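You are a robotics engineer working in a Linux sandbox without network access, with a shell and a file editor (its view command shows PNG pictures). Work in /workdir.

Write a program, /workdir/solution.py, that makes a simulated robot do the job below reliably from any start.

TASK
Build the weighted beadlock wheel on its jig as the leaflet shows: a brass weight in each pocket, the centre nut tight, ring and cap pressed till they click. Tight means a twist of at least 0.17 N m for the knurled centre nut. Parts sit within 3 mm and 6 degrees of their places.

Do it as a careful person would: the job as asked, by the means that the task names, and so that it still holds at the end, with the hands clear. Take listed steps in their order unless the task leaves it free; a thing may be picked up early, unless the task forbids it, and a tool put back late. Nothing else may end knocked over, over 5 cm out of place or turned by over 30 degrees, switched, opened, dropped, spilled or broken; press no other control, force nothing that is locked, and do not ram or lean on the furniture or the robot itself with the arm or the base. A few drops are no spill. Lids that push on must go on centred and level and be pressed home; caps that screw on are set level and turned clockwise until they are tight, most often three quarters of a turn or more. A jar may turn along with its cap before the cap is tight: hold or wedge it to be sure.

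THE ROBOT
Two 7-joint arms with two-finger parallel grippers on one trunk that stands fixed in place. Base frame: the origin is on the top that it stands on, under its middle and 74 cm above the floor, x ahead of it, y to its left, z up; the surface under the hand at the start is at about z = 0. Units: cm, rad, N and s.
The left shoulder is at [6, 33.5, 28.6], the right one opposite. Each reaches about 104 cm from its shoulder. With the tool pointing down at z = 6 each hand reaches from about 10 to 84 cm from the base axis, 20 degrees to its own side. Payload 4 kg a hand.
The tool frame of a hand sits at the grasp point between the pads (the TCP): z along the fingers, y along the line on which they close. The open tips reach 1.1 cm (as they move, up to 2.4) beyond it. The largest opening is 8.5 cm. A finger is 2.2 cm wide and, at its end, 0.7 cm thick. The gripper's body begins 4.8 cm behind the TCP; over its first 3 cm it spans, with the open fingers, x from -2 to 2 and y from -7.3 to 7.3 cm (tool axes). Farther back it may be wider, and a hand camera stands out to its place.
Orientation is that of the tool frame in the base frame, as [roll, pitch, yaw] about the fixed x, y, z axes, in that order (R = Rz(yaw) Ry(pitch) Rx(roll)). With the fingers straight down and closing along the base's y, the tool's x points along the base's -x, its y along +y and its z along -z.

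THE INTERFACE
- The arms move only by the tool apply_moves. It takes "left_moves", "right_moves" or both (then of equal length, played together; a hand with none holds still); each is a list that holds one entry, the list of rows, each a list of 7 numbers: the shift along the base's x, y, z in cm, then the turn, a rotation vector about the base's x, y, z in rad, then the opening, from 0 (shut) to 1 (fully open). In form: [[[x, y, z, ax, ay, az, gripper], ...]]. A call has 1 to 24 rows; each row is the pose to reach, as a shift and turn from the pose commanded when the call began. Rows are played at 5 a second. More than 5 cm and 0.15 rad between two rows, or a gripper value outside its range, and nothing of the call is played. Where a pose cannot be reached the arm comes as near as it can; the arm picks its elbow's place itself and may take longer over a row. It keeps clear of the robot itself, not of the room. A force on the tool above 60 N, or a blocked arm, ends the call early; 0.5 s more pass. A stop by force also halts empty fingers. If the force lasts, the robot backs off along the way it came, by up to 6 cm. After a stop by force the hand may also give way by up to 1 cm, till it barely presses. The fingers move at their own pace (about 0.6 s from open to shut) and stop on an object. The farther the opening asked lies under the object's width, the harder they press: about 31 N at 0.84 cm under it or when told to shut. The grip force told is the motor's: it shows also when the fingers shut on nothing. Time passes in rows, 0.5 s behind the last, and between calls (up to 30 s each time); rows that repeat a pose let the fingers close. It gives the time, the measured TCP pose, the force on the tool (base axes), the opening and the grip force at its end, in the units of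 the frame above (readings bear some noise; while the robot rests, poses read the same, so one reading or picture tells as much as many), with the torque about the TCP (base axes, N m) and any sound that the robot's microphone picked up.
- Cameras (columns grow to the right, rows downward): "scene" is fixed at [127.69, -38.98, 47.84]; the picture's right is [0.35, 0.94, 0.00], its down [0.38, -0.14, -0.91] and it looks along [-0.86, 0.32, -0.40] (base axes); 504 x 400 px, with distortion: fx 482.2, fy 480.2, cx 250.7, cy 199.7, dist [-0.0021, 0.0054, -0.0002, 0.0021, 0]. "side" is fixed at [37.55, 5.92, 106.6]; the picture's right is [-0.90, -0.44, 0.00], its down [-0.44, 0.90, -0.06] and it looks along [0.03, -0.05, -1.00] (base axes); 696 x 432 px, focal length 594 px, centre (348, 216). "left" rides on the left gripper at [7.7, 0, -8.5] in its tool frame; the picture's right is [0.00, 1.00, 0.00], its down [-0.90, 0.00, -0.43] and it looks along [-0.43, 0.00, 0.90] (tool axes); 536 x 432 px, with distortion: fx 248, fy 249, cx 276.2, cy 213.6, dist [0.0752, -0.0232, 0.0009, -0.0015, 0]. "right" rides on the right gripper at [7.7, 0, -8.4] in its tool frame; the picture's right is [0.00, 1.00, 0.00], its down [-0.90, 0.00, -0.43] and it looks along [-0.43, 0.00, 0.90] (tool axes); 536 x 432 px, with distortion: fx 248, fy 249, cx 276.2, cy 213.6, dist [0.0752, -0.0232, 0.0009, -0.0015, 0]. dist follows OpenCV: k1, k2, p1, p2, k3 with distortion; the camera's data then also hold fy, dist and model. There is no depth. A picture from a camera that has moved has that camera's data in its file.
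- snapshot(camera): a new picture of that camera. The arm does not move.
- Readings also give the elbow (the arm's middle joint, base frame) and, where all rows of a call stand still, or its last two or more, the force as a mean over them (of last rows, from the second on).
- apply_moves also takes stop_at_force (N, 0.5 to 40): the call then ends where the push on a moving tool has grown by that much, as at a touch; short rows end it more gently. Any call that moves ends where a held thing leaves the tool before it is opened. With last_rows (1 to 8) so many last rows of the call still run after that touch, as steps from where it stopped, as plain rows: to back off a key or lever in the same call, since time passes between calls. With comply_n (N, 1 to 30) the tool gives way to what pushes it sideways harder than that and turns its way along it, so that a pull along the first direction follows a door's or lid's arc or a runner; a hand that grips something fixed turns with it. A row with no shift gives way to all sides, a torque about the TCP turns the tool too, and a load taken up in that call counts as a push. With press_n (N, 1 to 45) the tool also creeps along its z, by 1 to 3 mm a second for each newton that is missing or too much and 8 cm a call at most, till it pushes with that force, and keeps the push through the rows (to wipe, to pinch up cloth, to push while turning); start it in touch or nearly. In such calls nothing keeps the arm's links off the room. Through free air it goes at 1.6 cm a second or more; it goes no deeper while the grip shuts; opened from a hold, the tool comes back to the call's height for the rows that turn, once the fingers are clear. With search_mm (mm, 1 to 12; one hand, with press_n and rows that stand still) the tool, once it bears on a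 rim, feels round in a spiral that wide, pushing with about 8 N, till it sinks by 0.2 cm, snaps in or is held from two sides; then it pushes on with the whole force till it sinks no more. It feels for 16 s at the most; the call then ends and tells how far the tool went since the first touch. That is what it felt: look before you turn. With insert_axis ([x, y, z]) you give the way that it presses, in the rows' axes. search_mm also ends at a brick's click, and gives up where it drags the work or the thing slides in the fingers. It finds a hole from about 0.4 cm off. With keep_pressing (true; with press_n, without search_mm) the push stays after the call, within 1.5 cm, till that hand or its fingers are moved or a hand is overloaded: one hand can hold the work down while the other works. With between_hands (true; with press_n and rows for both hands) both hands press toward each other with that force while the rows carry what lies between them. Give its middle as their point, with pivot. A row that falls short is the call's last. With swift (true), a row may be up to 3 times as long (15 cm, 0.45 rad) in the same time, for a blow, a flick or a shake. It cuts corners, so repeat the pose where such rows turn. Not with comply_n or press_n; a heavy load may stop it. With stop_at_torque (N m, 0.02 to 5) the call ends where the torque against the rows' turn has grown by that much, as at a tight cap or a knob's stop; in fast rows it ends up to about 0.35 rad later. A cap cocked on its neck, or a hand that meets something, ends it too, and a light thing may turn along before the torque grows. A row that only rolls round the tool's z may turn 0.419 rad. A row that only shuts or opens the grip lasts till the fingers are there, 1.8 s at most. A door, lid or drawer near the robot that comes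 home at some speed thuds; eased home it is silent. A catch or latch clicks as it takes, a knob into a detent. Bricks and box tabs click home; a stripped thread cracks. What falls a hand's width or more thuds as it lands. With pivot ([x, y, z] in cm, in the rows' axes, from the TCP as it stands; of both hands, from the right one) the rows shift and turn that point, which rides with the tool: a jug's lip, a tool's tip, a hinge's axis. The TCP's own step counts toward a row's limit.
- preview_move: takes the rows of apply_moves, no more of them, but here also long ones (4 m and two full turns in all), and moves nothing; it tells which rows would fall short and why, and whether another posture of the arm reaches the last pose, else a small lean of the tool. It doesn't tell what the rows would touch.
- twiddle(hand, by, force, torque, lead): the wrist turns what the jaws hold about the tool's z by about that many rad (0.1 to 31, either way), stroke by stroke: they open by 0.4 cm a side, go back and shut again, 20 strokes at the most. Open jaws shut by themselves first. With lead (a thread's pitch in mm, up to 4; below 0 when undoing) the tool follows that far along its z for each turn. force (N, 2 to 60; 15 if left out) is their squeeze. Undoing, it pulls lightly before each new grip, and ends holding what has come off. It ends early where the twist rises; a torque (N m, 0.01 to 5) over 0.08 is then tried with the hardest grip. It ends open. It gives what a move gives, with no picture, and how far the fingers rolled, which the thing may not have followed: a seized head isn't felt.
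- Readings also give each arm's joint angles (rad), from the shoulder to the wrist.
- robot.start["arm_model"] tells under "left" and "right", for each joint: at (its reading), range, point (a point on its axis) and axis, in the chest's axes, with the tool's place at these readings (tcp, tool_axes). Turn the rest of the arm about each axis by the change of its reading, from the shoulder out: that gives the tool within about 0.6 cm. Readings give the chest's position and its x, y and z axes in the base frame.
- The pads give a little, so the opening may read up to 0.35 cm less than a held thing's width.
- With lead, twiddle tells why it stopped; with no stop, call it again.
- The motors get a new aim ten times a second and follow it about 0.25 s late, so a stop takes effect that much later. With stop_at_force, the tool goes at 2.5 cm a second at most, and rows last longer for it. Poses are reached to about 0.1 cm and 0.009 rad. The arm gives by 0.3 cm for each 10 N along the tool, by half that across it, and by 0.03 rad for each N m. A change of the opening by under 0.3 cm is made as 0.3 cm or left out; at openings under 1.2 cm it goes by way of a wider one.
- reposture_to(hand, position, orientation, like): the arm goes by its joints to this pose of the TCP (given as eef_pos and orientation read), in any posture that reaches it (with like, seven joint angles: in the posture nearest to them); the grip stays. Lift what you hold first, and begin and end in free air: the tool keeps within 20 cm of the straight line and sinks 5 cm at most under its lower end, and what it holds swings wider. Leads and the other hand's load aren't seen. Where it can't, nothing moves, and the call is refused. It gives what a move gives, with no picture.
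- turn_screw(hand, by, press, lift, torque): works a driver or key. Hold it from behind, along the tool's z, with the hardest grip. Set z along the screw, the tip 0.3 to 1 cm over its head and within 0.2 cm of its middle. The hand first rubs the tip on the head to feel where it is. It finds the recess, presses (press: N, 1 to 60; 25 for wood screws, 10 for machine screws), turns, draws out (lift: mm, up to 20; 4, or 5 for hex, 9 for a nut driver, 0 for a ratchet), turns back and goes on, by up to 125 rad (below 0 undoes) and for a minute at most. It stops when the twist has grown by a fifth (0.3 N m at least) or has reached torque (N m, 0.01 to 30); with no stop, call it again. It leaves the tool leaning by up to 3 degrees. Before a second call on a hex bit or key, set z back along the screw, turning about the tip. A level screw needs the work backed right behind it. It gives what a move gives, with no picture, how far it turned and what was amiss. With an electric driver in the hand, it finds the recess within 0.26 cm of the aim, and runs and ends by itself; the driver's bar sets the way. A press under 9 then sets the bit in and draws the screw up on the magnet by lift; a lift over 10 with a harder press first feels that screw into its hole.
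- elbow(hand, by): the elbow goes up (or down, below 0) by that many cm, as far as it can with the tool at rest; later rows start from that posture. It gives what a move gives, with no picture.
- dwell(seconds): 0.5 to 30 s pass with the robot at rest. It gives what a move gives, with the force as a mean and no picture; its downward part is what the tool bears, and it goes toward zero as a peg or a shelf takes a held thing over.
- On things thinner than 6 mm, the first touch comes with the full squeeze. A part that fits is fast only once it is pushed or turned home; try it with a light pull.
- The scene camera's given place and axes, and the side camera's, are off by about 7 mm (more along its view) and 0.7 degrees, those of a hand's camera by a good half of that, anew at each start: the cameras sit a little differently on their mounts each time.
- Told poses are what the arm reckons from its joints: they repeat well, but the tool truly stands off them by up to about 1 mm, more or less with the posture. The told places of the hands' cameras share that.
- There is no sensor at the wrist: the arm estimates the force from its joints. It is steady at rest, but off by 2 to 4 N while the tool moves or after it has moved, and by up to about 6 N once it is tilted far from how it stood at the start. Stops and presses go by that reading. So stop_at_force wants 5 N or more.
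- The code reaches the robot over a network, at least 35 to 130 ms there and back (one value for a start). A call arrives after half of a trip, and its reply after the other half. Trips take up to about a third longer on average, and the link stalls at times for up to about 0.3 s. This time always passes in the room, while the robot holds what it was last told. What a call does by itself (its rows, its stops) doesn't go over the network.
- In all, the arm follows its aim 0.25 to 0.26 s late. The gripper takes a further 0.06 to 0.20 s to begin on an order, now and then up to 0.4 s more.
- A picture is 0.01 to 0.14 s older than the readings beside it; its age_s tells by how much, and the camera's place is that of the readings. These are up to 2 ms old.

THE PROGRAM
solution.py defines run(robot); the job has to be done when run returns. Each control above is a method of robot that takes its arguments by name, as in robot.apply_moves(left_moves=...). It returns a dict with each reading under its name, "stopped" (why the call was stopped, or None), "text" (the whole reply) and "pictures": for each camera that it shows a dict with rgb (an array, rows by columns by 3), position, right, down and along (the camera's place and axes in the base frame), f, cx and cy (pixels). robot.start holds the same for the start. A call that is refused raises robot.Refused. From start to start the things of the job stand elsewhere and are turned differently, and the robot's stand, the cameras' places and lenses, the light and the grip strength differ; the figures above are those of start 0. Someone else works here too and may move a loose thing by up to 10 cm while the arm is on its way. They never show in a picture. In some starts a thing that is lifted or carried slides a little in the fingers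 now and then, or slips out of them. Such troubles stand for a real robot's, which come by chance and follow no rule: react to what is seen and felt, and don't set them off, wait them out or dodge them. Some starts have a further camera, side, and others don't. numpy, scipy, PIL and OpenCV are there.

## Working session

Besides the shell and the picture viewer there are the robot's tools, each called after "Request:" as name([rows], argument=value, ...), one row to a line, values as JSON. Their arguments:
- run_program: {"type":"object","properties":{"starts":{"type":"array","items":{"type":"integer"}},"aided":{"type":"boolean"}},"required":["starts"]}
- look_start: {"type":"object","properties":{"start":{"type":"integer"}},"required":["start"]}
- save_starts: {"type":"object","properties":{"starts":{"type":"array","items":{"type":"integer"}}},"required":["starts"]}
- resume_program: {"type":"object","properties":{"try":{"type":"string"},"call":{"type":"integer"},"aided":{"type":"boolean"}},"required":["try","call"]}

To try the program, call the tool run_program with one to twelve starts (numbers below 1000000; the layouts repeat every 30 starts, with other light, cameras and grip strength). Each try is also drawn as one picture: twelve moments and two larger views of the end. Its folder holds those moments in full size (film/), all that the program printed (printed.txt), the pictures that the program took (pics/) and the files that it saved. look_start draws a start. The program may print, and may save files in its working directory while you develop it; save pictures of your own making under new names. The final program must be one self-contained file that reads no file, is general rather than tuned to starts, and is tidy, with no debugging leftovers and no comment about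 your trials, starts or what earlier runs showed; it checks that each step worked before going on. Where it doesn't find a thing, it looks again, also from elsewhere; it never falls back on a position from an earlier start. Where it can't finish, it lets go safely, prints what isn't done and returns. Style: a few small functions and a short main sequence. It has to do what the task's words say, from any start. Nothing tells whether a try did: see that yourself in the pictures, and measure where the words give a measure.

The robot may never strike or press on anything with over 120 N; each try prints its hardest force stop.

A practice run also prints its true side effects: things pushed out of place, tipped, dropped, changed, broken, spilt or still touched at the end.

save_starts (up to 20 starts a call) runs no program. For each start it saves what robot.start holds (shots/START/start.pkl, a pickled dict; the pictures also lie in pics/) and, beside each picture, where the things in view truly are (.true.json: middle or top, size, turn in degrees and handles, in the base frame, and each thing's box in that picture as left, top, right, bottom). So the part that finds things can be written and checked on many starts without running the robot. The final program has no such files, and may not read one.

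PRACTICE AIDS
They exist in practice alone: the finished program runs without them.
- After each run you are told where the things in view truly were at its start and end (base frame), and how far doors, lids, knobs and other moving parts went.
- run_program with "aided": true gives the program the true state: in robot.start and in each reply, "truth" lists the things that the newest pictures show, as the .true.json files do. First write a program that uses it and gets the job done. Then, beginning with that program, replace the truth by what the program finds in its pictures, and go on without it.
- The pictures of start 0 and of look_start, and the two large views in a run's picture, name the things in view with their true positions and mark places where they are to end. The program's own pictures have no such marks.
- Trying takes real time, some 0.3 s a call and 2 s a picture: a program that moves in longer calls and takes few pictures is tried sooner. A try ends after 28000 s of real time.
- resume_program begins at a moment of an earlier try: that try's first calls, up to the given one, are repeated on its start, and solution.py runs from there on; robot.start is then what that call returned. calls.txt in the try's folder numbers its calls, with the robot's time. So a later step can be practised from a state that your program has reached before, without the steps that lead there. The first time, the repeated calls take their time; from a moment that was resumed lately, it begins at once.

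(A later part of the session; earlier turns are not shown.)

```bash
cd /workdir; cat src/g_handle.py
```

```text
# ---------------------------------------------------------------- picking up and putting down

def corner(tilt, x):
    """How far the lower corner of a leaning finger lies under the point x of its tip."""
    return 1.1 * abs(np.sin(tilt)) - x * np.sin(tilt)


def leeway(height, tilt, x):
    """How far a leaning finger may reach past a point till its corner is so much lower than the point."""
    return (height - corner(tilt, x)) / np.cos(tilt)


def setting(name, upright_tilt):
    """The hand's tilt for setting a part down, and how many quarter turns it then lacks to be upright."""
    if name == 'ring' and abs(upright_tilt) > 2:
        return -1.15, 1  # on its edge and a little beyond, so that it sinks over face up
    least, most = RIGHTING.get(name, (0, -0.7, 0.7))[1:]
    for quarters in 0, 1, -1, 2:
        tilt = wrap(upright_tilt + quarters * np.pi / 2)
        if abs(np.clip(tilt, least, most) - tilt) < (0.24 if name == 'weight' else 0.03):
            return np.clip(tilt, least, most), abs(quarters)
    raise Failed(f'the {name} cannot be set down')


@dataclass
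class Grasp:
    arm: Arm
    yaw: float
    tilt: float
    offset: float  # of the part from the pads' middle
    side: int      # on which side of the fingers a part lies that is gripped by its wall
    gap: float     # by which the fingers open wider than the part

    @property
    def axes(self):
        return tool_axes(self.yaw, self.tilt)

    def is_plain(self, bench, thing):
        """Whether the thing can go to the jig in this grip."""
        return thing.upright and not self.tilt and not self.offset and bench.serves_jig(self.arm)

    def resembles(self, yaw, tilt, offset):
        difference = np.outer([tilt, offset], heading(yaw)) - np.outer([self.tilt, self.offset], heading(self.yaw))
        return abs(np.sin(yaw - self.yaw)) < 0.2 and abs(difference).max() < 0.17

    def upright_tilt(self, thing):
        """The tilt at which the hand would hold the thing upright."""
        return self.tilt - np.arctan2(thing.axis @ heading(self.yaw), thing.axis[2])

    def by_ends(self, thing):
        return abs(thing.axis @ self.axes[:, 1]) > 0.9

    def width(self, thing):
        return thing.part.height if self.by_ends(thing) else thing.part.width

    def contact(self, thing):
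        """A point of the thing, and where the pads take it: across them, and how far in from their tips."""
        part, tilt = thing.part, self.upright_tilt(thing)
        if thing.upright or thing.leaning:
            x = self.offset + 0.7 * np.clip(tilt / 0.5, -1, 1)
            tippy = thing.name == 'ring' and (thing.leaning or thing.ground > REST_TOP - 0.4)
            height = max(part.tip, part.floor + corner(tilt, x))
            return thing.position + thing.axis * height, x, tippy * (0.35 if thing.leaning else 0.2)
        if self.by_ends(thing):
            x = self.offset + 0.7 * np.clip(self.tilt / 0.5, -1, 1)
            return thing.middle, x, leeway(part.radius - 0.12, self.tilt, x)
        if thing.name == 'ring':
            return at_height(thing.position, thing.ground), 0.95, leeway(0, self.tilt, 0.95)
        hold, xs = RIGHTING[thing.name][0] + self.offset, np.linspace(-0.7, 0.7, 29)
        point, (tilt, quarters) = thing.position + thing.axis * hold, setting(thing.name, tilt)
        later = (hold - part.floor, part.radius - 0.1, part.height - hold - 0.1)[quarters]
        depths = np.minimum(leeway(point[2] - thing.ground - 0.1, self.tilt, xs), leeway(later, tilt, xs))
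        return point, xs[depths.argmax()], min(depths.max(), 0.6)

    def position(self, thing):
        """Where the TCP goes so that the pads cover the thing and their lower corners stay clear."""
        point, x, depth = self.contact(thing)
        return point - self.axes @ [x, self.side * thing.part.wall, tip_reach(self.width(thing)) - depth]

    def hover(self, thing):
        return backed_off(self.position(thing), self.axes, 4)

    def room(self, thing, obstacles):
        """The least gap with the fingers open, shut and on their way in."""
        place, width, least = self.position(thing), self.width(thing), 3
        for position, opening in (place, width + self.gap), (place, width), (self.hover(thing), width + self.gap):
            if least > TIGHT:
                least = min(least, room(self.arm, position, self.axes, opening, obstacles))
        return least


def hand_poses(arm, thing):
    """The ways to take a thing, as yaw, tilt, offset and cost; plain ones are cheapest."""
    direction, lean = np.arctan2(thing.axis[1], thing.axis[0]), np.arccos(np.clip(thing.axis[2], -1, 1))
    yaws = [(arm.outward(thing.position) + turn, 0.4 * abs(turn)) for turn in np.arange(-23, 24) * 0.13]
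    if thing.upright:
        ways = [(0, 0, 0)] + [(tilt, 0, 4 + 10 * abs(tilt)) for tilt in (-0.2, 0.2, -0.35, 0.35, -0.5, 0.5, 0.62)]
        ways += [(0, -0.55, 3.85), (0, 0.55, 3.85)] * (thing.name == 'weight')
    elif thing.leaning:
        return [(direction + np.pi * back + turn, (-1) ** back * share * lean, 0, 9 * abs(turn) - 5 * share)
                for back, turn, share in product((0, 1), (0, -0.25, 0.25), (1, 0.5, 0))]
    elif not thing.upturned:
        along = [(0, 0.62, 0, 0.6), (1, -0.95, 0, 1)] + [(1, -0.75, 0, 0.8)] * (thing.name == 'weight')
        along += [(back, tilt, offset, 10 + 5 * abs(tilt) + offset) for back in (0, 1) for tilt in (0, -0.3, 0.3)
                  for offset in {0, 0.9 * (thing.name == 'hub')}]
        across = [*product([0], (0, -0.5, 0.5, -0.9, 0.9)), *product((-0.5, -0.25, 0.25, 0.5), [0])]
        return [(direction + np.pi * back, *way) for back, *way in along] + [
            (direction + turn, tilt, offset, 14 + 1.5 * abs(offset) + 4 * abs(tilt))
            for turn in (-np.pi / 2, np.pi / 2) for tilt, offset in across if thing.name != 'hub']
    elif thing.name == 'ring':
        ways = [(0.7, 0, 0)]
    else:
        ways = [(tilt, 0, 10 * (abs(tilt) < 0.6)) for tilt in (-0.95, 0.62, 0, -0.35, 0.35)]
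    return [(yaw, tilt, offset, cost + more) for (yaw, cost), (tilt, offset, more) in product(yaws, ways)]


def grasps(bench, thing):
    """All grasps of a thing with their costs; one like those that just failed is dearer."""
    for arm in bench.arms:
        base = bench.bother(arm, thing) + 4 * (not bench.serves_jig(arm))
        for (yaw, tilt, offset, cost), side in product(hand_poses(arm, thing), (1, -1) if thing.part.wall else (1,)):
            alike = sum(grasp.resembles(yaw, tilt, offset) for grasp in bench.failed_grasps)
            yield base + cost + 5 * alike, arm, yaw, tilt, offset, side


def clear_grasps(bench, thing, dearest=np.inf, without=(), least=0.05):
    """The grasps that leave room, the best first; one that leaves little counts as dearer."""
    obstacles = {arm: bench.obstacles(arm, but=[thing, *without]) for arm in bench.arms}
    if thing.leaning:
        obstacles = {arm: points[points[:, 2] > REST_TOP] for arm, points in obstacles.items()}
    queue = [(cost + 2 * (1.1 - gap), i, gap, False, option) for i, (cost, *option) in enumerate(grasps(bench, thing))
             for gap in (1.1, 0.6)]
    heapify(queue)
    while queue and queue[0][0] < dearest:
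        cost, i, gap, checked, option = heappop(queue)
        grasp = Grasp(*option, gap)
        if checked:
            yield grasp
        elif (free := grasp.room(thing, obstacles[grasp.arm])) > least:
            blind = not sees(grasp.hover(thing), grasp.axes, thing, obstacles[grasp.arm])
            heappush(queue, (cost + 2 * blind + 2 * max(1 - free, 0) + 20 * max(0.35 - free, 0), i, gap, True, option))


def plan_grasp(bench, thing, least=0.05):
    return next((grasp for grasp in islice(clear_grasps(bench, thing, least=least), 40)
                 if bench.way(grasp.arm, grasp.hover(thing), grasp.yaw, grasp.tilt)), None)


def last_look(bench, arm, thing):
    """The thing's place as the hand that hovers over it sees it."""
    if not sees(arm.position, arm.axes, thing, bench.obstacles(arm)):
        return thing
    views = [arm.look()]
    seen = refine(sweep(thing, views, FLAT, (0.25, 0.25)), views, FLAT)
    if seen.quality < 0.6 * thing.quality:
        raise Failed(f'the {thing.name} has moved')
    return seen


def pick(bench, thing, grasp):
    arm, axes, width = grasp.arm, grasp.axes, grasp.width(thing)
    arm.asked = width + grasp.gap
    bench.failed_grasps.append(grasp)
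    bench.travel(arm, grasp.hover(thing), grasp.yaw, grasp.tilt)
    seen = last_look(bench, arm, thing)
    place = grasp.position(seen)
    arm.line(backed_off(place, axes, 2), axes)
    if arm.feel(place, axes, 0.4):
        arm.settle(place, axes)
    elif np.linalg.norm(arm.position - place) > 0.2 + 0.2 * thing.leaning:
        arm.back_off(5)
        raise Failed(f'the fingers met something beside the {thing.name}')
    arm.open_to(0)
    if abs(arm.opening - width + 0.05) > 0.3:
        arm.let_go()
        arm.back_off(5)
        raise Dropped(f'the fingers missed the {thing.name}')
    bench.failed_grasps.clear()
    arm.take_in(seen)
    arm.load.position[1] += grasp.side * thing.part.wall - arm.load.middle[1]
    arm.sighted = sighting(arm)
    bench.loose.remove(thing)
    away = apart(seen.middle, bench.jig)
    under_tyre = not bench.wanted('tyre') and 1 < away < PARTS['tyre'].radius + thing.part.radius + 0.8
    if under_tyre:
        arm.line(arm.position + at_height((seen.middle - bench.jig) * 1.5 / away, 1), step=0.5)
    arm.back_off(4 if grasp.tilt else 6.5)


def sighting(arm):
    """How well the load shows at each of SLIDES across the fingers."""
    return ndimage.gaussian_filter1d(match(arm.held, [arm.look()], SLIDES[:, None] * arm.axes[:, 0]), 1)


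def check_load(arm):
    """Makes sure that the load still sits in the fingers as it did when they took it."""
    scores, first = sighting(arm), SLIDES[np.argmax(arm.sighted * (abs(SLIDES) < 0.21))]
    if scores[abs(SLIDES - first) < 0.11].max() < 0.86 * scores.max():
        raise Failed(f'the {arm.load.name} has slid in the fingers')


def upright_tilt(arm):
    return np.arctan2(-arm.load.axis[0], -arm.load.axis[2])


def free_spots(bench, radius, shun):
    """Places on the bare mat that an arm which serves the jig reaches from above, the nearest first."""
    spots = GRID[::8, ::8][clearing(bench.survey.mat & bench.survey.table)[::8, ::8] > radius + 2.5]
    spots = spots[apart(spots, bench.jig) > radius + 9]
    for thing in bench.loose:
        spots = spots[apart(spots, thing.middle) > radius + max(thing.part.radius, thing.part.height / 2) + 3]
    for place in shun:
        spots = spots[apart(spots, place) > radius + 10]
    reach = [apart(spots, arm.shoulder) for arm in bench.arms if bench.serves_jig(arm)]
    spots = spots[np.any([(r > 28 + radius) & (r < 66) for r in reach], 0) & (spots[:, 0] > 15)]
    return spots[np.argsort(apart(spots, bench.active.position) + apart(spots, bench.jig))]


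def plan_put_down(bench, arm, shun):
    """A free place and a pose of the hand that sets the load down there, as nearly upright as may be."""
    load, obstacles = arm.load, bench.obstacles(arm)
    tilt, quarters = (0, 1) if abs(load.axis[1]) > 0.9 else setting(load.name, upright_tilt(arm))
    for spot, turn in product(free_spots(bench, load.part.radius, shun), sorted(np.arange(-2.4, 2.5, 0.4), key=abs)):
        yaw = arm.outward(spot) + turn
        axes = tool_axes(yaw, tilt)
        thing = Thing(load.name, spot, axes @ load.axis)
        thing = Thing(load.name, spot - UP * thing.ground, thing.axis)
        place = thing.position - axes @ load.position
        if all(room(arm, place + z * UP, axes, arm.opening + 1, obstacles) > 1.5 for z in (0, 5)):
            if not quarters or load.name == 'ring':
                thing, quarters = Thing(load.name, spot - 2.5 * quarters * heading(yaw)), 0
            if any(clear_grasps(bench, thing, 9 if quarters else 3.5)) and bench.way(arm, place + 5 * UP, yaw, tilt):
                return thing, place, yaw, tilt
    raise Failed(f'there is no free place for the {load.name}')


def put_down(bench, arm, shun=()):
    thing, place, yaw, tilt = plan_put_down(bench, arm, shun)
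    bench.travel(arm, place + 5 * UP, yaw, tilt)
    for z, step in (1.2, 0.4), (-0.6, 0.15), (-0.6, 0.15):
        if arm.position[2] > place[2] + 0.15:
            arm.feel(place + z * UP, tool_axes(yaw, tilt), step)
    arm.let_go()
    bench.loose.append(thing)
    arm.line(place + 5 * UP, step=2)


def fetch(bench, name):
    """Takes a part upright in a plain grip; one that allows no such grip is first moved to a free place."""
    for _ in range(8):
        thing = bench.find(name)
        if grasp := get_at(bench, thing):
            pick(bench, thing, grasp)
            if grasp.is_plain(bench, thing):
                return grasp.arm
            put_down(bench, grasp.arm)
    raise Failed(f'the {name} could not be brought into a good grip')


def get_at(bench, thing):
    """A grasp for a thing; None if another thing was in the way and has now been moved aside."""
    burdened = thing.name == 'disc' and bench.weights_on(thing)
    if not burdened and (grasp := plan_grasp(bench, thing)):
        return grasp
    near = [other for other in bench.loose if other is not thing and apart(other.position, thing.position) < 16]
    near.sort(key=lambda other: apart(other.position, thing.position) - other.part.radius)
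    if any(clear_grasps(bench, thing, without=near)) and any(move_aside(bench, other) for other in near):
        return None
    if not burdened and (grasp := plan_grasp(bench, thing, least=TIGHT)):
        return grasp
    raise Failed(f'the {thing.name} cannot be gripped where it is')


def move_aside(bench, guess, plan=plan_grasp):
    """Tells whether the place is clear now."""
    thing = bench.inspect(guess) if guess in bench.loose else None
    grasp = thing and plan(bench, thing)
    if grasp:
        pick(bench, thing, grasp)
        put_down(bench, grasp.arm, shun=[thing.position])
    return bool(grasp or not thing)
```

```bash
cd /workdir; cat src/h_build.py; cat src/c_survey.py
```

```text
# ---------------------------------------------------------------- building

def probes():
    """Aims round a point, the nearest first."""
    rings = [radius * heading(np.arange(count) * 2 * np.pi / count * stride)
             for radius, count, stride in ((0, 2, 1), (0.12, 7, 3), (0.23, 11, 4), (0.34, 13, 5))]
    return np.vstack(rings)


def bring_over(bench, arm, target, yaws):
    """Carries the load upright to stand just over a point; gives the tool's axes there."""
    obstacles, tilt = bench.obstacles(arm), upright_tilt(arm)
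    hover = at_height(target, max(target[2] + 1.5, SHAFT_TOP + 0.8 - arm.load.part.tip))

    def pose(point, yaw):
        return point - tool_axes(yaw, tilt) @ arm.load.position, tool_axes(yaw, tilt)
    yaw = max(yaws, key=lambda yaw: min(room(arm, *pose(hover, yaw), arm.opening + 1, obstacles), 0.3))
    bench.travel(arm, pose(hover, yaw)[0], yaw, tilt)
    check_load(arm)
    if any(arm.feel(*pose(target, yaw), 0.4) for _ in range(3)):
        arm.settle(*pose(target, yaw))
        return tool_axes(yaw, tilt)
    raise Failed(f'something was in the way of the {arm.load.name}')


def lower(arm, target, axes):
    """Lowers the load to a point; where it is held up, it taps round for the opening."""
    for i, probe in enumerate(probes()):
        place = target + probe - axes @ arm.load.position
        if i:
            arm.line(at_height(place, arm.position[2] + 0.3), axes)
        arm.feel(place - 0.1 * UP, axes, 0.2)
        if arm.over(target) < arm.load.part.slack:
            return
    raise Failed(f'the {arm.load.name} did not go down to its seat')


def release(bench, arm, gap=0.9):
    bench.built.append(arm.held)
    arm.let_go(gap)
    arm.rise_to(15)


def round_yaws(arm):
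    return arm.outward(arm.jig) + np.array([0, 0.8, -0.8, 1.6, -1.6])


def set_on(bench, arm):
    """Threads the load over the shaft and down to its seat."""
    axes = bring_over(bench, arm, at_height(arm.jig, SHAFT_TOP + 0.45), round_yaws(arm))
    lower(arm, at_height(arm.jig, arm.load.part.seat), axes)
    if arm.feel(arm.position - 1.2 * UP, axes, 0.15):
        raise Stuck(f'nothing on the jig bears the {arm.load.name}')


def fit_plain(bench, arm):
    set_on(bench, arm)
    release(bench, arm)


def fit_hub(bench, arm):
    """Turns the hub on the socket under a light push till its hex foot drops in."""
    seat = at_height(arm.jig, arm.load.part.seat)
    axes = bring_over(bench, arm, seat + 1.3 * UP, round_yaws(arm))
    for i, probe in enumerate(probes()[1:9]):
        arm.settle(seat + probe + 1.2 * UP - axes @ arm.load.position, axes)
        arm.feel(seat + probe + 0.3 * UP - axes @ arm.load.position, axes, 0.1)
        if arm.over(seat) > 0.5:
            turns = Rotation.from_rotvec(np.linspace(0.05, 1.2, 23)[:, None] * UP * (-1) ** i).as_matrix() @ axes
            arm.play([(at_height(seat + probe - turned @ arm.load.position, arm.position[2]), turned)
                      for turned in turns], press_n=10, stop_at_torque=0.3)
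            axes = tool_axes(arm.yaw, upright_tilt(arm))
        if 0.15 < arm.over(seat) < 0.6:
            arm.press(10)
        if arm.over(seat) < 0.25:
            return release(bench, arm)
    raise Failed('the hub did not go into its socket')


def pocket(arm, angle, z):
    return at_height(arm.jig, z) + 1.55 * heading(angle)


def look_down(bench, arm, z=13):
    """A view from straight over the jig."""
    obstacles = bench.obstacles(arm)
    for yaw in sorted(arm.outward(arm.jig) + np.arange(-2.4, 2.5, 0.2), key=lambda yaw: abs(wrap(yaw - arm.yaw))):
        place = at_height(arm.jig, z) - 7.7 * heading(yaw)
        if room(arm, place, tool_axes(yaw), arm.opening, obstacles) > 1.5:
            bench.travel(arm, place, yaw)
            return arm.look()
    raise Failed('the jig cannot be seen from above')


def read_pockets(bench, arm):
    """Finds how the inner rim is turned and which of its pockets hold a weight."""
    view = look_down(bench, arm)
    edge, _ = circle(0.55, 0, 0.1)
    angles = bench.pockets + np.linspace(-np.pi / 6, np.pi / 6, 121)[:, None]
    strengths = []
    for z in (5.8, 6.6):
        centres = pocket(arm, angles, z)[:, :, None]
        pixels = view.project(centres + edge)
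        normals = pixels - view.project(centres)
        strength = contrast(view, pixels, normals / np.linalg.norm(normals, axis=-1, keepdims=True))
        strengths.append((strength / (strength + 3 * EDGE)).mean(-1))
    bench.pockets = angles[ndimage.gaussian_filter1d(np.max(strengths, 0).mean(1), 2).argmax()]
    tops = view.project(pocket(arm, bench.pockets, 6.6)[:, None] + 0.7 * edge)
    brass, glare = (view.sample(view.colours[colour], tops).mean(1) for colour in ('brass', 'glare'))
    bench.filled = brass + glare * bench.filled > 0.3
    bench.built = [thing for thing in bench.built if thing.name != 'weight']
    bench.built += [Thing('weight', pocket(arm, angle, 4.4)) for angle in bench.pockets[bench.filled]]


def fit_inner_rim(bench, arm):
    fit_plain(bench, arm)
    read_pockets(bench, arm)


def fit_weight(bench, arm):
    """Sets a weight part way into an empty pocket, the fingers to either side of the shaft, and lets it drop."""
    index = bench.filled.argmin()
    angle = bench.pockets[index]
    axes = bring_over(bench, arm, pocket(arm, angle, 6.25), [angle, angle + np.pi])
    lower(arm, pocket(arm, angle, 5.35), axes)
    release(bench, arm, 0.6)
    bench.filled[index] = True
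    read_pockets(bench, arm)
    if not bench.filled[index]:
        raise Dropped('a weight did not stay in its pocket')


def fit_ring(bench, arm):
    """Lays the ring on and presses it home with the fingertips."""
    clicks = arm.clicks
    fit_plain(bench, arm)
    arm.open_to(4.5)
    for turn, force in ((0, 22), (1.5, 28), (-0.8, 35), (0.7, 42)):
        axes = tool_axes(arm.outward(arm.jig) + turn)
        arm.line(at_height(arm.jig, 12.4), axes)
        arm.feel(at_height(arm.jig, 10.9), axes, 0.15)
        arm.press(force, rows=10)
        arm.rise_to(14)
        if arm.clicks > clicks:
            return
    bench.built.pop()
    raise Stuck('the ring did not click')


def fit_nut(bench, arm):
    """Runs the nut down its thread, then tightens it twice over."""
    set_on(bench, arm)
    nut, lowest, arm.load, tight = arm.held, arm.position[2] - 0.75, None, 0
    for _ in range(9):
        arm.reading = arm.robot.twiddle(hand=arm.hand, by=12.5, lead=1.25, force=15, torque=0.25 + 0.04 * tight)
        tight, gone = tight + arm.told('rose to the torque'), arm.told('nothing')
        arm.open_to(3.6)
        if gone or tight == 2:
            break
        arm.line(at_height(arm.jig, max(arm.position[2], lowest)), tool_axes(arm.yaw))
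    arm.rise_to(15)
    if not tight:
        raise Dropped('the nut fell off the shaft') if gone else Stuck('the nut did not come tight')
    bench.built.append(nut)


def fit_cap(bench, arm):
    seat, clicks = at_height(arm.jig, arm.load.part.seat), arm.clicks
    axes = bring_over(bench, arm, seat + 0.8 * UP, round_yaws(arm))
    for i, probe in enumerate(probes()[1:9]):
        place = seat + probe - axes @ arm.load.position
        arm.settle(place + 0.7 * UP, axes)
        arm.feel(place - 0.3 * UP, axes, 0.15)
        arm.press(min(16 + 4 * i, 32))
        if arm.clicks > clicks:
            return release(bench, arm)
    raise Failed('the cap did not click')


FITTING = {'hub': fit_hub, 'inner rim': fit_inner_rim, 'weight': fit_weight,
           'ring': fit_ring, 'nut': fit_nut, 'cap': fit_cap}


def clear_jig(bench):
    while weights := bench.weights_on(bench.built[0], margin=0.3):
        move_aside(bench, weights[0], plan=get_at)


def build(bench, name):
    if bench.wanted(name):
        FITTING.get(name, fit_plain)(bench, fetch(bench, name))


def look_on_jig(bench, arm, name):
    """A part that fell by the jig may have landed in its place, or on top of the wheel."""
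    guess = Thing(name, at_height(bench.jig, PARTS[name].seat))
    if name != 'weight':
        bench.fallen = [guess]
    else:
        bench.loose.append(guess)
        if not bench.inspect(guess):
            read_pockets(bench, arm)


def recover(bench, trouble):
    """After a step that failed: puts down what a hand holds, and looks for what fell."""
    arm, bench.disturbed = bench.active, True
    if arm.load:
        arm.rise_to(arm.position[2] + SHAFT_TOP + 1 - arm.held.position[2])
        put_down(bench, arm)
    place = arm.position
    if not bench.way(arm, *bench.parking(arm)):
        arm.retrace()
    if isinstance(trouble, Dropped):
        arm.feel(at_height(arm.position, max(arm.position[2], 15)), step=0.5)
        bench.take_stock(bench.overview())
        if apart(place, bench.jig) < 9:
            look_on_jig(bench, arm, bench.missing()[0])


def persist(bench, step, *arguments):
    trouble = None
    for _ in range(7):
        try:
            if trouble:
                print(f'Trying again, as {trouble}.')
                recover(bench, trouble)
            return step(bench, *arguments)
        except (Failed, bench.refused) as failure:
            trouble = failure
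    raise Stuck(trouble)


def withdraw(bench):
    """Empties the hands and takes them clear of the work."""
    for arm in bench.active, bench.other(bench.active):
        with suppress(Failed, bench.refused):
            if arm.load:
                recover(bench, None)
        with suppress(Failed, bench.refused):
            if arm.load:
                arm.feel(at_height(arm.position, 2), step=0.4)
                arm.let_go()
            arm.rise_to(15)
            bench.park(arm)


def run(robot):
    bench = Bench(robot)
    try:
        persist(bench, Bench.prepare)
        persist(bench, clear_jig)
        while missing := bench.missing():
            persist(bench, build, missing[0])
        print('The wheel is built.')
    except (Stuck, robot.Refused) as trouble:
        print(f'Stopped, as {trouble}. Not done: {", ".join(bench.missing())}.')
    withdraw(bench)


# ---------------------------------------------------------------- the table as a whole

def ring_mean(image, inner, outer):
    steps = np.arange(-int(outer / CELL), int(outer / CELL) + 1) * CELL
    radius = np.hypot(*np.meshgrid(steps, steps))
    kernel = ((radius >= inner) & (radius <= outer)).astype(np.float32)
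    return cv2.filter2D(image, -1, kernel / kernel.sum())


def clearing(free):
    """Each cell's distance from the nearest cell that is not free."""
    return ndimage.distance_transform_edt(free) * CELL


def cell(points):
    index = np.rint((np.asarray(points)[..., :2] - GRID[0, 0, :2]) / CELL).astype(int)
    return tuple(np.moveaxis(np.clip(index, 0, np.array(GRID.shape[:2]) - 1), -1, 0))


class Survey:
    """What a set of views from high up shows: the mat, the wood, what stands tall, likely places of parts."""

    def __init__(self, views, heights=(0, 0.8, 1.6, 2.6, 3.8)):
        self.layers = {z: overlay(views, GRID, z) for z in heights}
        self.mat = self.layers[0]['mat'] > 0.3
        robot = (apart(GRID, [0, 0]) < 5.8) | (apart(abs(GRID), [6, 33.2]) < 5.2) | (GRID[..., 0] < -3)
        self.tall = (clearing(clearing(~self.mat) <= 8) < 11.5) & ~self.mat
        self.table = ~self.tall & ~robot

    @property
    def wood(self):
        return self.table & (self.layers[0.8]['wood'] + self.layers[1.6]['wood'] > 0.8)

    def shows_mat(self, place):
        return self.mat[apart(GRID, place) < 8].mean() > 0.4

    def likeness(self, signs):
        score = self.table.astype(np.float32)
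        for colours, heights, inner, outer in signs:
            score *= np.max([ring_mean(sum(self.layers[z][colour] for colour in colours), inner, outer)
                             for z in np.atleast_1d(heights)], 0)
        return score

    def candidates(self, name, count, taken):
        """The likeliest places of a part, away from the things that are accounted for."""
        score, found = self.likeness(PARTS[name].signs), []
        for thing in taken:
            if thing.name != 'jig' or PARTS[name].colours[0] in GREY:
                score[apart(GRID, thing.position) < thing.part.radius + 0.4 * PARTS[name].radius] = 0
        while len(found) < count and score.max() > 0.12:
            best = np.unravel_index(score.argmax(), score.shape)
            found.append(Thing(name, GRID[best] + 2.2 * UP * (name == 'ring'), quality=float(score[best])))
            score[apart(GRID, GRID[best]) < PARTS[name].radius + 1] = 0
        return found
```

```bash
cd /workdir; cat lg.sh sm.sh dev_hook.py ex_fault.py dev.py t_state.py; cat src/e_plan.py
```

```text
#!/bin/bash
# lg.sh RUN_start from to
grep -v POSTURE runs/$1/log.txt | cut -c1-${4:-210} | awk -v a=${2:-0} -v b=${3:-99999} '{t=$1; gsub(/[^0-9]/,"",t); if (t+0>=a && t+0<=b) print}'
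#!/bin/bash
for d in runs/$1_start*; do echo "== ${d#runs/} $(grep -c INJECT $d/log.txt) inj"; grep -E "Trying|Stopped|built|Error" $d/log.txt | grep -v "was let go" | sed 's/Trying again, as //' | cut -c1-140; done

import sys,pickle,traceback,time
NM={'hex hub':'hub','brass disc':'disc','inner rim':'inner rim','trail tyre':'tyre','retaining plate':'plate','spoked outer rim':'outer rim','brass weight':'weight','beadlock ring':'ring','knurled centre nut':'nut','hub cap':'cap','leaflet':'leaflet','weight block':'block','ring rest':'rest'}
LOG=[]; TAG=['']; ST=dict(t=0,calls=0,truth=None,bench=None)
_print=print
def print(*a): _print(f"[{ST['t']:.0f}s c{ST['calls']} v{len(LOG)}]",*a)
def _look(self):
    r=self.robot.snapshot(camera=self.hand); p=dict(r['pictures'][self.hand]); v=View(p,self); ST['truth']=r.get('truth')
    LOG.append(dict(tag=TAG[0],hand=self.hand,jpg=cv2.imencode('.png',p['rgb'])[1],pic={k:x for k,x in p.items() if k!='rgb'},pose=v.hand,truth=r.get('truth'),time=ST['t'],load=self.load and (self.load.name,self.load.position.copy(),self.load.axis.copy())))
    return v
Arm.look=_look
STD=('time_s','stops so far','left_','right_','chest','left joints allow','right joints allow')
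class Timed:
    def __init__(s,r): s._r=r; s.start=r.start; s.Refused=r.Refused; s.t0=time.time()
    def __getattr__(s,n):
        f=getattr(s._r,n)
        def g(**k):
            ST['calls']+=1; r=f(**k); ST['t']=r.get('time_s',ST['t'])
            if n!='snapshot':
                h=k.get('hand') or ('left' if 'left_moves' in k else 'right')
                ex=[l.replace('the force on the tool changed by as much as was asked','F').replace('stopped in ','').replace(' (right hand)','').replace(' (left hand)','').replace('tool went since the first touch','went').split('; the commanded pose')[0][:230] for l in r['text'].split('\n') if l and not l.startswith(STD)]
                if ex or 'press_n' in k: print('    ~',n if n!='apply_moves' else '',h[0],{a:b for a,b in k.items() if not a.endswith('moves') and a not in('hand','stop_at_force')} or '',r[h+'_eef_pos'],'F',r[h+'_wrist_force'],ex,r[h+'_joint angles'] if 'reach' in r['text'] else '')
                q=r[h+'_joint angles']
                if q[1]<0.0 or abs(q[0])>1.7: print('    ~ POSTURE',h,q,r[h+'_eef_pos'])
            return r
        return g
def terr(t):
    if not ST['truth'] or t is None: return ''
    c=[x for x in ST['truth'] if NM[x['name']]==t.name]
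    if not c: return 'notruth'
    x=min(c,key=lambda x:np.linalg.norm(x['centre']-t.middle)); return f"err{t.middle-x['centre']}"+(f" T{x['tilt']}" if x['tilt'] else '')
def sh(t): return 'None' if t is None else f"{t.name}{t.position}"+('' if t.axis[2]>.999 else f" ax{t.axis}")+f" q{t.quality:.2f}"
def hook(owner,name,before=None,after=None,tag=None):
    f=owner[name] if isinstance(owner,dict) else getattr(owner,name)
    def g(*a,**k):
        old=TAG[0]
        if tag: TAG[0]=tag(*a)
        if before: print(before(*a))
        try: r=f(*a,**k)
        finally: TAG[0]=old
        if after: print(after(r,*a))
        return r
    if isinstance(owner,dict): owner[name]=g
    else: setattr(owner,name,g)
G=globals()
hook(Bench,'overview',tag=lambda *a:'survey' if not LOG else f'survey{len(LOG)}')
hook(Bench,'take_stock',after=lambda r,b,v:'stock '+' '.join(f"{t.name}{t.position[:2].round()}{t.quality:.2f}" for t in b.loose))
hook(Bench,'calibrate',tag=lambda *a:'cal',after=lambda r,b,a:f"cal {a.hand} {a.mount*[1,1,1,57,57,57]} {a.jig}")
hook(Bench,'inspect',tag=lambda b,g:f'close {g.name} {len(LOG)} {g.position[0]:.2f} {g.position[1]:.2f} {g.position[2]:.2f}',after=lambda r,b,g:f"  inspect {g.name}{g.position[:2]} -> {sh(r)} {terr(r)}")
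hook(G,'pick',tag=lambda b,t,g:f'hover {t.name}',after=lambda r,b,t,g:f"  picked {g.arm.hand} rel{wrap(g.yaw-g.arm.outward(t.position)):.1f} tilt{g.tilt} off{g.offset} gap{g.gap} o{g.arm.opening} load {sh(g.arm.load)}")
hook(G,'sighting',tag=lambda a:f'inhand {a.load.name}',after=lambda r,a:f"  sight {SLIDES[r.argmax()]:.2f} q{r.max():.2f} {terr(a.held)} o{a.opening}")
hook(G,'put_down',after=lambda r,b,a,*k:f"  put down {sh(b.loose[-1])}")
hook(G,'lower',after=lambda r,a,t,*k:f"  lower {a.held.position-t}")
hook(G,'read_pockets',tag=lambda *a:'pockets',after=lambda r,b,a:f"  pockets phase {np.degrees(b.pockets[0]):.1f} filled {b.filled*1} true "+str([x['yaw']%60 for x in ST['truth'] or [] if x['name']=='inner rim']))
_init=Bench.__init__
def _i(s,r): _init(s,r); ST['bench']=s
Bench.__init__=_i
_run=run
def run(robot):
    sys.stdout=open('log.txt','w',buffering=1); np.set_printoptions(precision=2,suppress=True,linewidth=200)
    r=Timed(robot)
    try: _run(r)
    except Exception: print(traceback.format_exc())
    b=ST['bench']; pickle.dump(dict(views=LOG,checks=CHECKS,mount={a.hand:a.mount for a in b.arms},jig={a.hand:a.jig for a in b.arms}),open('views.pkl','wb'))
    if b.survey: S=b.survey; np.savez_compressed('map.npz',mat=S.mat,tall=S.tall,table=S.table,wood=S.wood)
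    print('wall',round(time.time()-r.t0),'cpu',round(time.process_time()),'MB',__import__('resource').getrusage(0).ru_maxrss//1024)
CHECKS={}
def _chk(b,n):
    L=lambda T:[(t.name,t.position.tolist(),t.axis.tolist(),float(t.quality)) for t in T]
    CHECKS[ST['calls']]=dict(loose=L(b.loose),built=L(b.built),pockets=b.pockets.tolist(),filled=b.filled.tolist(),active=b.arms.index(b.active))
    return f'== {n}'
hook(G,'build',before=_chk)

FAULT=dict(rng=None,armed=None,p=0.3)
_play=Arm.play
def play(self,poses,**o):
    F=FAULT
    if F['rng'] is None: F['rng']=np.random.default_rng(int(abs(self.robot.start['pictures']['scene']['position'][0])*1e4)+SEED)
    if self.load and F['armed'] is not None and not o and len(poses)>1:
        if F['armed']>=min(len(poses),20): F['armed']-=len(poses); F['armed']=max(F['armed'],0)
        else:
            k=F['armed']; F['armed']=None; lost=self.load; w=min(self.opening+1.2,8.5)
            rows=[[*(p-self.position),*Rotation.from_matrix(a@self.axes.T).as_rotvec(),(w if i>=k else 0)/8.5] for i,(p,a) in enumerate(poses[:k+3])]
            self.reading=self.robot.apply_moves(**{self.hand+'_moves':[np.array(rows).tolist()]})
            self.load=None; self.open_to(w); print('INJECT',lost.name,self.position,'d',round(apart(self.position,self.jig)))
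            raise Dropped(f'the {lost.name} was let go')
    return _play(self,poses,**o)
Arm.play=play
_take=Arm.take_in
def take(self,t):
    _take(self,t); F=FAULT; p=F['p']*(0.5 if t.name=='weight' else 1)*(1 if t.upright else 0.3)
    F['armed']=int(F['rng'].integers(2,14)) if F['rng'].random()<p else None
Arm.take_in=take
_lg=Arm.let_go
def lg(self,*a): FAULT['armed']=None; _lg(self,*a)
Arm.let_go=lg
_stock=Bench.take_stock
def stock(b,v):
    _stock(b,v); print('   true odd:',[(NM[t['name']],t['centre'],t['tilt']) for t in {(x['name'],tuple(x['centre'])):x for e in LOG[-len(v):] for x in e['truth'] or []}.values() if t['tilt']>4 and t['name']!='leaflet'])
Bench.take_stock=stock
import pickle,glob,sys,time,types,numpy as np,cv2
from tr import truth
np.set_printoptions(precision=2,suppress=True,linewidth=200)
for f in sorted(glob.glob('src/*.py')): exec(compile(open(f).read(),f,'exec'))
NM={'hex hub':'hub','brass disc':'disc','inner rim':'inner rim','trail tyre':'tyre','retaining plate':'plate','spoked outer rim':'outer rim','brass weight':'weight','beadlock ring':'ring','knurled centre nut':'nut','hub cap':'cap','leaflet':'leaflet','weight block':'block','ring rest':'rest'}
def put(arm,pos,axes,opening):
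    h=arm.hand; arm.reading={h+'_eef_pos':list(pos),h+'_orientation':list(Rotation.from_matrix(axes).as_euler('xyz')),h+'_opening':opening,h+'_joint angles':[0]*7,'text':''}
    arm.reading[h+'_joint angles'][6]=-arm.side*wrap(arm.yaw-arm.outward(pos-31*axes[:,2]))
def fake_bench():
    return Bench(types.SimpleNamespace(Refused=KeyError,start={'left_opening':4,'right_opening':4}))
class Run:
    def __init__(s,d):
        s.D=pickle.load(open(d+'/views.pkl','rb')); s.B=fake_bench(); s.A={a.hand:a for a in s.B.arms}; s.L=s.D['views']
        for h,a in s.A.items(): a.mount=s.D['mount'][h]; a.jig=s.D['jig'][h]
        s.T=[(NM[t['name']],np.array(t['centre']),t) for t in truth(int(d.split('start')[-1])%30)]
    def view(s,i):
        e=s.L[i]; a=s.A[e['hand']]; put(a,*e['pose']); v=View(dict(e['pic'],rgb=cv2.imdecode(e['jpg'],1)),a); v.truth=e['truth']; v.tag=e['tag']; v.index=i; return v
    def views(s,tag): return [s.view(i) for i,e in enumerate(s.L) if e['tag']==tag]
    def tags(s): return list(dict.fromkeys(e['tag'] for e in s.L))
def draw(view,things,zoom=4,half=45,centre=None,raw=False):
    c=view.project(things[0].middle if centre is None else centre); M=np.array([[zoom,0,zoom*(half-c[0])],[0,zoom,zoom*(half-c[1])]],float)
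    im=cv2.warpAffine(np.clip(255*(view.rgb/255.)**0.75,0,255).astype(np.uint8),M,(int(2*half*zoom),)*2,flags=cv2.INTER_CUBIC)[:,:,::-1].copy()
    for t in ([] if raw else things):
        for u in view.project(t.position+outline(t,view)[0]):
            p=((u-c+half)*zoom).round().astype(int)
            if (p>=0).all() and (p<im.shape[0]-1).all(): im[p[1]:p[1]+2,p[0]:p[0]+2]=(255,0,255)
    return im
def sheet(ims,n,f='pics/a.png'):
    ims=list(ims)+[ims[0]*0]*(-len(ims)%n); cv2.imwrite(f,np.vstack([np.hstack(ims[i:i+n]) for i in range(0,len(ims),n)]))
exec(open('dev.py').read())
def state(d,call):
    R=Run(d); B=R.B
    M=dict(np.load(d+'/map.npz')); B.survey=Survey.__new__(Survey); Survey.wood=property(lambda s:M['wood']); B.survey.__dict__.update({k:M[k] for k in('mat','tall','table')})
    B.jig=B.arms[0].jig; B.scenery=np.vstack([robot_balls(),scenery_balls(B.survey,B.jig)])
    C=R.D['checks'][call]; mk=lambda L:[Thing(n,np.array(p),np.array(a),q) for n,p,a,q in L]
    B.loose,B.built=mk(C['loose']),mk(C['built'])
    for a in B.arms: p,y,t=B.parking(a); put(a,p,tool_axes(y),4); a.asked=4
    return R,B


# ---------------------------------------------------------------- keeping clear

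def hand_boxes(opening):
    """The hand as boxes that run on backward from their ends: x from, x to, |y| from, |y| to, z of the end."""
    half, tip = opening / 2, tip_reach(opening)
    return [(-1.1, 1.1, half, half + 0.7, tip), (-1.1, 1.1, half, half + 1.3, tip - 0.6),
            (-2, 2, half, half + 3, tip - 3.7), (-2, 2, 0, 7.3, -4.8), (-4.6, 4.6, 0, 4.6, -7.8),
            (0, 10, 0, 2.5, -6.5), (-6.5, 0, 0, 3, -12), (-9, 9, 0, 4.6, -17)]


def hand_gap(points, position, axes, boxes):
    x, y, z = np.moveaxis((points - position) @ axes, -1, 0)
    gaps = []
    for back, front, inner, outer, end in boxes:
        out = np.array([np.maximum(back - x, x - front), np.maximum(inner - abs(y), abs(y) - outer), z - end])
        gaps.append(np.linalg.norm(np.maximum(out, 0), axis=0) + np.minimum(out.max(0), 0))
    return np.min(gaps, 0)


def balls(points, radius):
    return np.c_[points, np.full(len(points), radius)]


def balls_of(thing):
    """A thing as small balls: x, y, z, radius."""
    local = np.vstack([circle(radius, z, 0.3)[0] for inner, outer, bottom, top in thing.part.profile
                       for radius, z in [(r, top) for r in np.arange(outer, inner, -0.8)]
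                       + [(outer, z) for z in np.arange(bottom, top, 0.7)]])
    return balls(thing.position + local @ thing.frame.T, 0)


def robot_balls():
    """The mast with its foot and plate, and the two arms' columns."""
    foot = np.vstack([circle(4.2, z, 0.6)[0] for z in (1, 2, 3.2)] + [circle(3.3, z, 0.6)[0] for z in (5, 7)])
    plate = np.array([[x, y, 9.5] for x in np.arange(-9, 6.6, 0.7) for y in np.linspace(-1.8, 1.8, 7)])
    pole = np.linspace([0, 0, 10], [-15, 0, 70], 40)
    columns = np.vstack([np.linspace([6, y, 0], [6, y, 22], 15) for y in (-33.2, 33.2)])
    return np.vstack([balls(foot, 1), balls(plate, 1.3), balls(pole, 2), balls(columns, 4.9)])


def scenery_balls(survey, jig):
    """The wooden pieces, and what stands tall as a slope that rises away from the jig like the leaflet."""
    cells = GRID[::4, ::4][survey.tall[::4, ::4]]
    toward = (jig - cells) / np.linalg.norm(jig - cells, axis=1, keepdims=True)
    depth = sum(survey.tall[cell(cells + toward * step)] for step in range(16))
    pieces, count = ndimage.label(ndimage.binary_fill_holes(survey.wood))
    broad = ndimage.maximum(clearing(pieces > 0), pieces, np.arange(count + 1)) > 3.1
    tops = GRID + np.where(broad[pieces], BLOCK_TOP, REST_TOP - 0.3)[..., None] * UP
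    wood = tops[::2, ::2][ndimage.binary_opening(pieces > 0, iterations=2)[::2, ::2]]
    return np.vstack([balls(cells + 1.7 * depth[:, None] * UP, 0.5), balls(wood - 0.3 * UP, 0.3)])


def links(arm, position, axes):
    """Shoulder, elbow and wrist for a pose of the hand, and how far the arm is from the end of its easy reach."""
    wrist = position - WRIST * axes[:, 2]
    span = np.linalg.norm(wrist - arm.shoulder)
    along, hinge = (wrist - arm.shoulder) / span, heading(arm.outward(wrist) + np.pi / 2)
    share = min((UPPER_ARM ** 2 - FOREARM ** 2 + span ** 2) / (2 * span), UPPER_ARM)
    elbow = arm.shoulder + share * along + np.sqrt(UPPER_ARM ** 2 - share ** 2) * np.cross(along, hinge)
    ahead = (elbow - arm.shoulder) @ heading(arm.outward(wrist))
    bend = np.cross(wrist - elbow, axes[:, 2])
    twist = np.arctan2(np.linalg.norm(np.cross(bend, hinge)), bend @ hinge)
    roll = np.arctan2(bend @ axes[:, 0], -bend @ axes[:, 1])
    kink = np.arctan2(np.linalg.norm(bend), (wrist - elbow) @ axes[:, 2])
    ease = (apart(wrist, arm.shoulder) - 25.6, 71.5 - span, ahead / 2 - 3, wrist[0] + 5,
            3.3 * (1.15 - twist), 6 * (1.85 - kink), 1.25 * (2.5 - abs(roll)))
    return (arm.shoulder, elbow, wrist), min(ease)


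def link_points(joints):
    return np.vstack([np.linspace(a, b, 9)[1:] for a, b in zip(joints, joints[1:])])


def room(arm, position, axes, opening, obstacles, load=None, slack=0.0):
    """The least gap that hand, load and arm leave to table and obstacles, up to 3 cm; -9 if out of reach."""
    (joints, ease), boxes = links(arm, position, axes), hand_boxes(opening)
    if ease < -slack:
        return -9.0
    near = obstacles[apart(obstacles, position - 8 * axes[:, 2]) < 20]
    high = obstacles[(obstacles[:, 2] > 15) & (apart(obstacles, arm.shoulder) > 1)][::2]
    gaps = [hand_gap(near[:, :3], position, axes, boxes) - near[:, 3],
            cdist(link_points(joints), high[:, :3]) - high[:, 3] - 5,
            [2 * (position[2] + axes[2] @ [x, 0, box[4]]) - 0.3 for box in boxes[2:] for x in box[:2]]]
    if load:
        body = balls_of(Thing(load.name, position + axes @ load.position, axes @ load.axis))[::5]
        gaps.append(cdist(body[:, :3], near[:, :3]) - near[:, 3])
    return min(np.min(gap, initial=3) for gap in gaps)


def sees(position, axes, thing, obstacles):
    """Whether nothing stands between the hand's camera and a thing."""
    ray, away = np.linspace(position + axes @ CAMERA, thing.middle, 50), apart(obstacles, thing.middle)
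    high = obstacles[(obstacles[:, 2] > thing.middle[2] + 2) & (away > thing.part.radius + 0.2) & (away < 25)]
    return (cdist(ray, high[:, :3]) > high[:, 3] + 0.4).all()


def clear_route(arm, goal, obstacles, opening, origin=None):
    """The lowest route that keeps clear, but for where it leaves or nears a tight place; None if there is none."""
    def gap(pose):
        return room(arm, *pose, opening, obstacles, arm.load, slack)

    routes = [arm.route(goal, height, origin) for height in (0, 9, 12, 15, 19, 23, 28, 35)]
    slack = max(1, 0.3 - links(arm, *routes[0][0])[1])
    first, last = gap(routes[0][0]), gap(routes[0][-1])
    for margin, poses in product((1.4, 0.8), routes):
        rising = 0.2 * np.arange(len(poses)) - 0.3
        needed = np.minimum(np.minimum(first + rising, last + rising[::-1]), margin)
        if all(gap(poses[i]) > needed[i] for i in np.argsort(np.arange(len(poses)) * 0.618 % 1)):
            return poses
```

```bash
cd /workdir; grep -n "INJECT hub" runs/038_start254/log.txt | head -3; ./lg.sh 038_start254 100 9999 230 | head -70
```

```text
11:[174s c92 v36] INJECT hub [ 35.07 -11.73  11.99] d 5
[118s c59 v24] cal left [ 0.14  0.06 -0.11 -0.    0.28  0.14] [ 30.65 -10.03   0.  ]
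[148s c78 v32] cal right [-0.26 -0.1   0.1   0.11 -0.06  0.18] [30.54 -9.98  0.  ]
[148s c78 v32] stock tyre[48. 22.]0.86 hub[ 42. -16.]0.92 disc[ 48. -42.]0.85 ring[ 38. -32.]0.86 cap[ 38. -47.]0.85 plate[12. -4.]0.93 inner rim[39. -8.]0.73 outer rim[ 25. -16.]0.69 nut[ 22. -43.]0.73 weight[ 20. -23.]0.86 weigh
[148s c78 v32]    true odd: []
[148s c78 v32] == hub
[159s c82 v34]   inspect hub[ 41.75 -16.25] -> hub[ 41.68 -15.77   0.  ] q0.28 err[-0.02  0.13  0.  ]
[171s c89 v36]   sight -0.06 q0.22 err[ 0.05  0.06 -0.  ] o1.4
[172s c90 v36]   picked right rel0.0 tilt0 off0 gap1.1 o1.4 load hub[-0.05 -0.03  3.72] ax[ 0.    0.01 -1.  ] q0.00
[174s c92 v36] INJECT hub [ 35.07 -11.73  11.99] d 5
[174s c92 v36] Trying again, as the hub was let go.
[248s c129 v52] stock tyre[48. 22.]0.86 hub[ 36. -14.]0.96 disc[ 48. -42.]0.85 ring[ 38. -32.]0.87 cap[ 38. -47.]0.85 plate[12. -4.]0.93 inner rim[ 25. -16.]0.68 outer rim[39. -8.]0.63 nut[ 22. -43.]0.73 weight[ 20. -23.]0.87 weig
[248s c129 v52]    true odd: [('hub', [35.7, -10.4, 0.9], 97)]
[248s c129 v52] == hub
[264s c134 v54]   inspect hub[ 35.75 -13.5 ] -> hub[ 35.78 -14.24   1.32] ax[ 0.02  0.99 -0.11] q0.41 err[ 0.14  0.04 -0.03] T97
[287s c140 v55] Trying again, as the hub has moved.
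[287s c140 v55] == hub
[296s c144 v57]   inspect hub[ 35.78 -14.24] -> hub[ 35.65 -14.14   1.32] ax[ 0.02  0.99 -0.11] q0.35 err[ 0.05  0.14 -0.03] T97
[309s c148 v58]     ~  r  [35.81, -10.14, 3.4] F [0.6, 0.5, -0.1] ['row 7: F'] 
[310s c149 v58] Trying again, as the fingers met something beside the hub.
[310s c149 v58] == hub
[319s c153 v60]   inspect hub[ 35.65 -14.14] -> hub[ 35.68 -14.16   1.32] ax[ 0.02  0.99 -0.11] q0.35 err[ 0.05  0.12 -0.03] T97
[333s c157 v61]     ~  r  [35.78, -10.17, 3.38] F [-0.1, 0.2, 1.4] ['row 7: F'] 
[334s c158 v61] Trying again, as the fingers met something beside the hub.
[334s c158 v61] == hub
[343s c162 v63]   inspect hub[ 35.68 -14.16] -> hub[ 35.71 -14.13   1.32] ax[ 0.    0.99 -0.11] q0.35 err[ 0.02  0.14 -0.03] T97
[355s c166 v64]     ~  r  [35.65, -11.91, 3.4] F [-0.2, 0.5, 0.5] ['row 5: F'] 
[356s c167 v64] Trying again, as the fingers met something beside the hub.
[356s c167 v64] == hub
[363s c171 v66]   inspect hub[ 35.71 -14.13] -> hub[ 35.71 -14.15   1.32] ax[ 0.01  0.99 -0.11] q0.36 err[0.04 0.12 0.07] T97
[375s c175 v67]     ~  r  [35.7, -11.13, 3.18] F [1.0, -0.4, 0.2] ['row 5: F'] 
[376s c176 v67] Trying again, as the fingers met something beside the hub.
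[376s c176 v67] == hub
[382s c180 v69]   inspect hub[ 35.71 -14.15] -> hub[ 35.68 -14.16   1.32] ax[ 0.01  0.99 -0.11] q0.35 err[0.02 0.11 0.07] T97
[394s c184 v70]     ~  r  [35.75, -10.93, 3.41] F [0.1, 0.9, -0.5] ['row 6: F'] 
[395s c185 v70] Stopped, as the fingers met something beside the hub. Not done: hub, disc, inner rim, weight, plate, tyre, outer rim, ring, nut, cap.
[404s c188 v70] wall 535 cpu 53 MB 345
```

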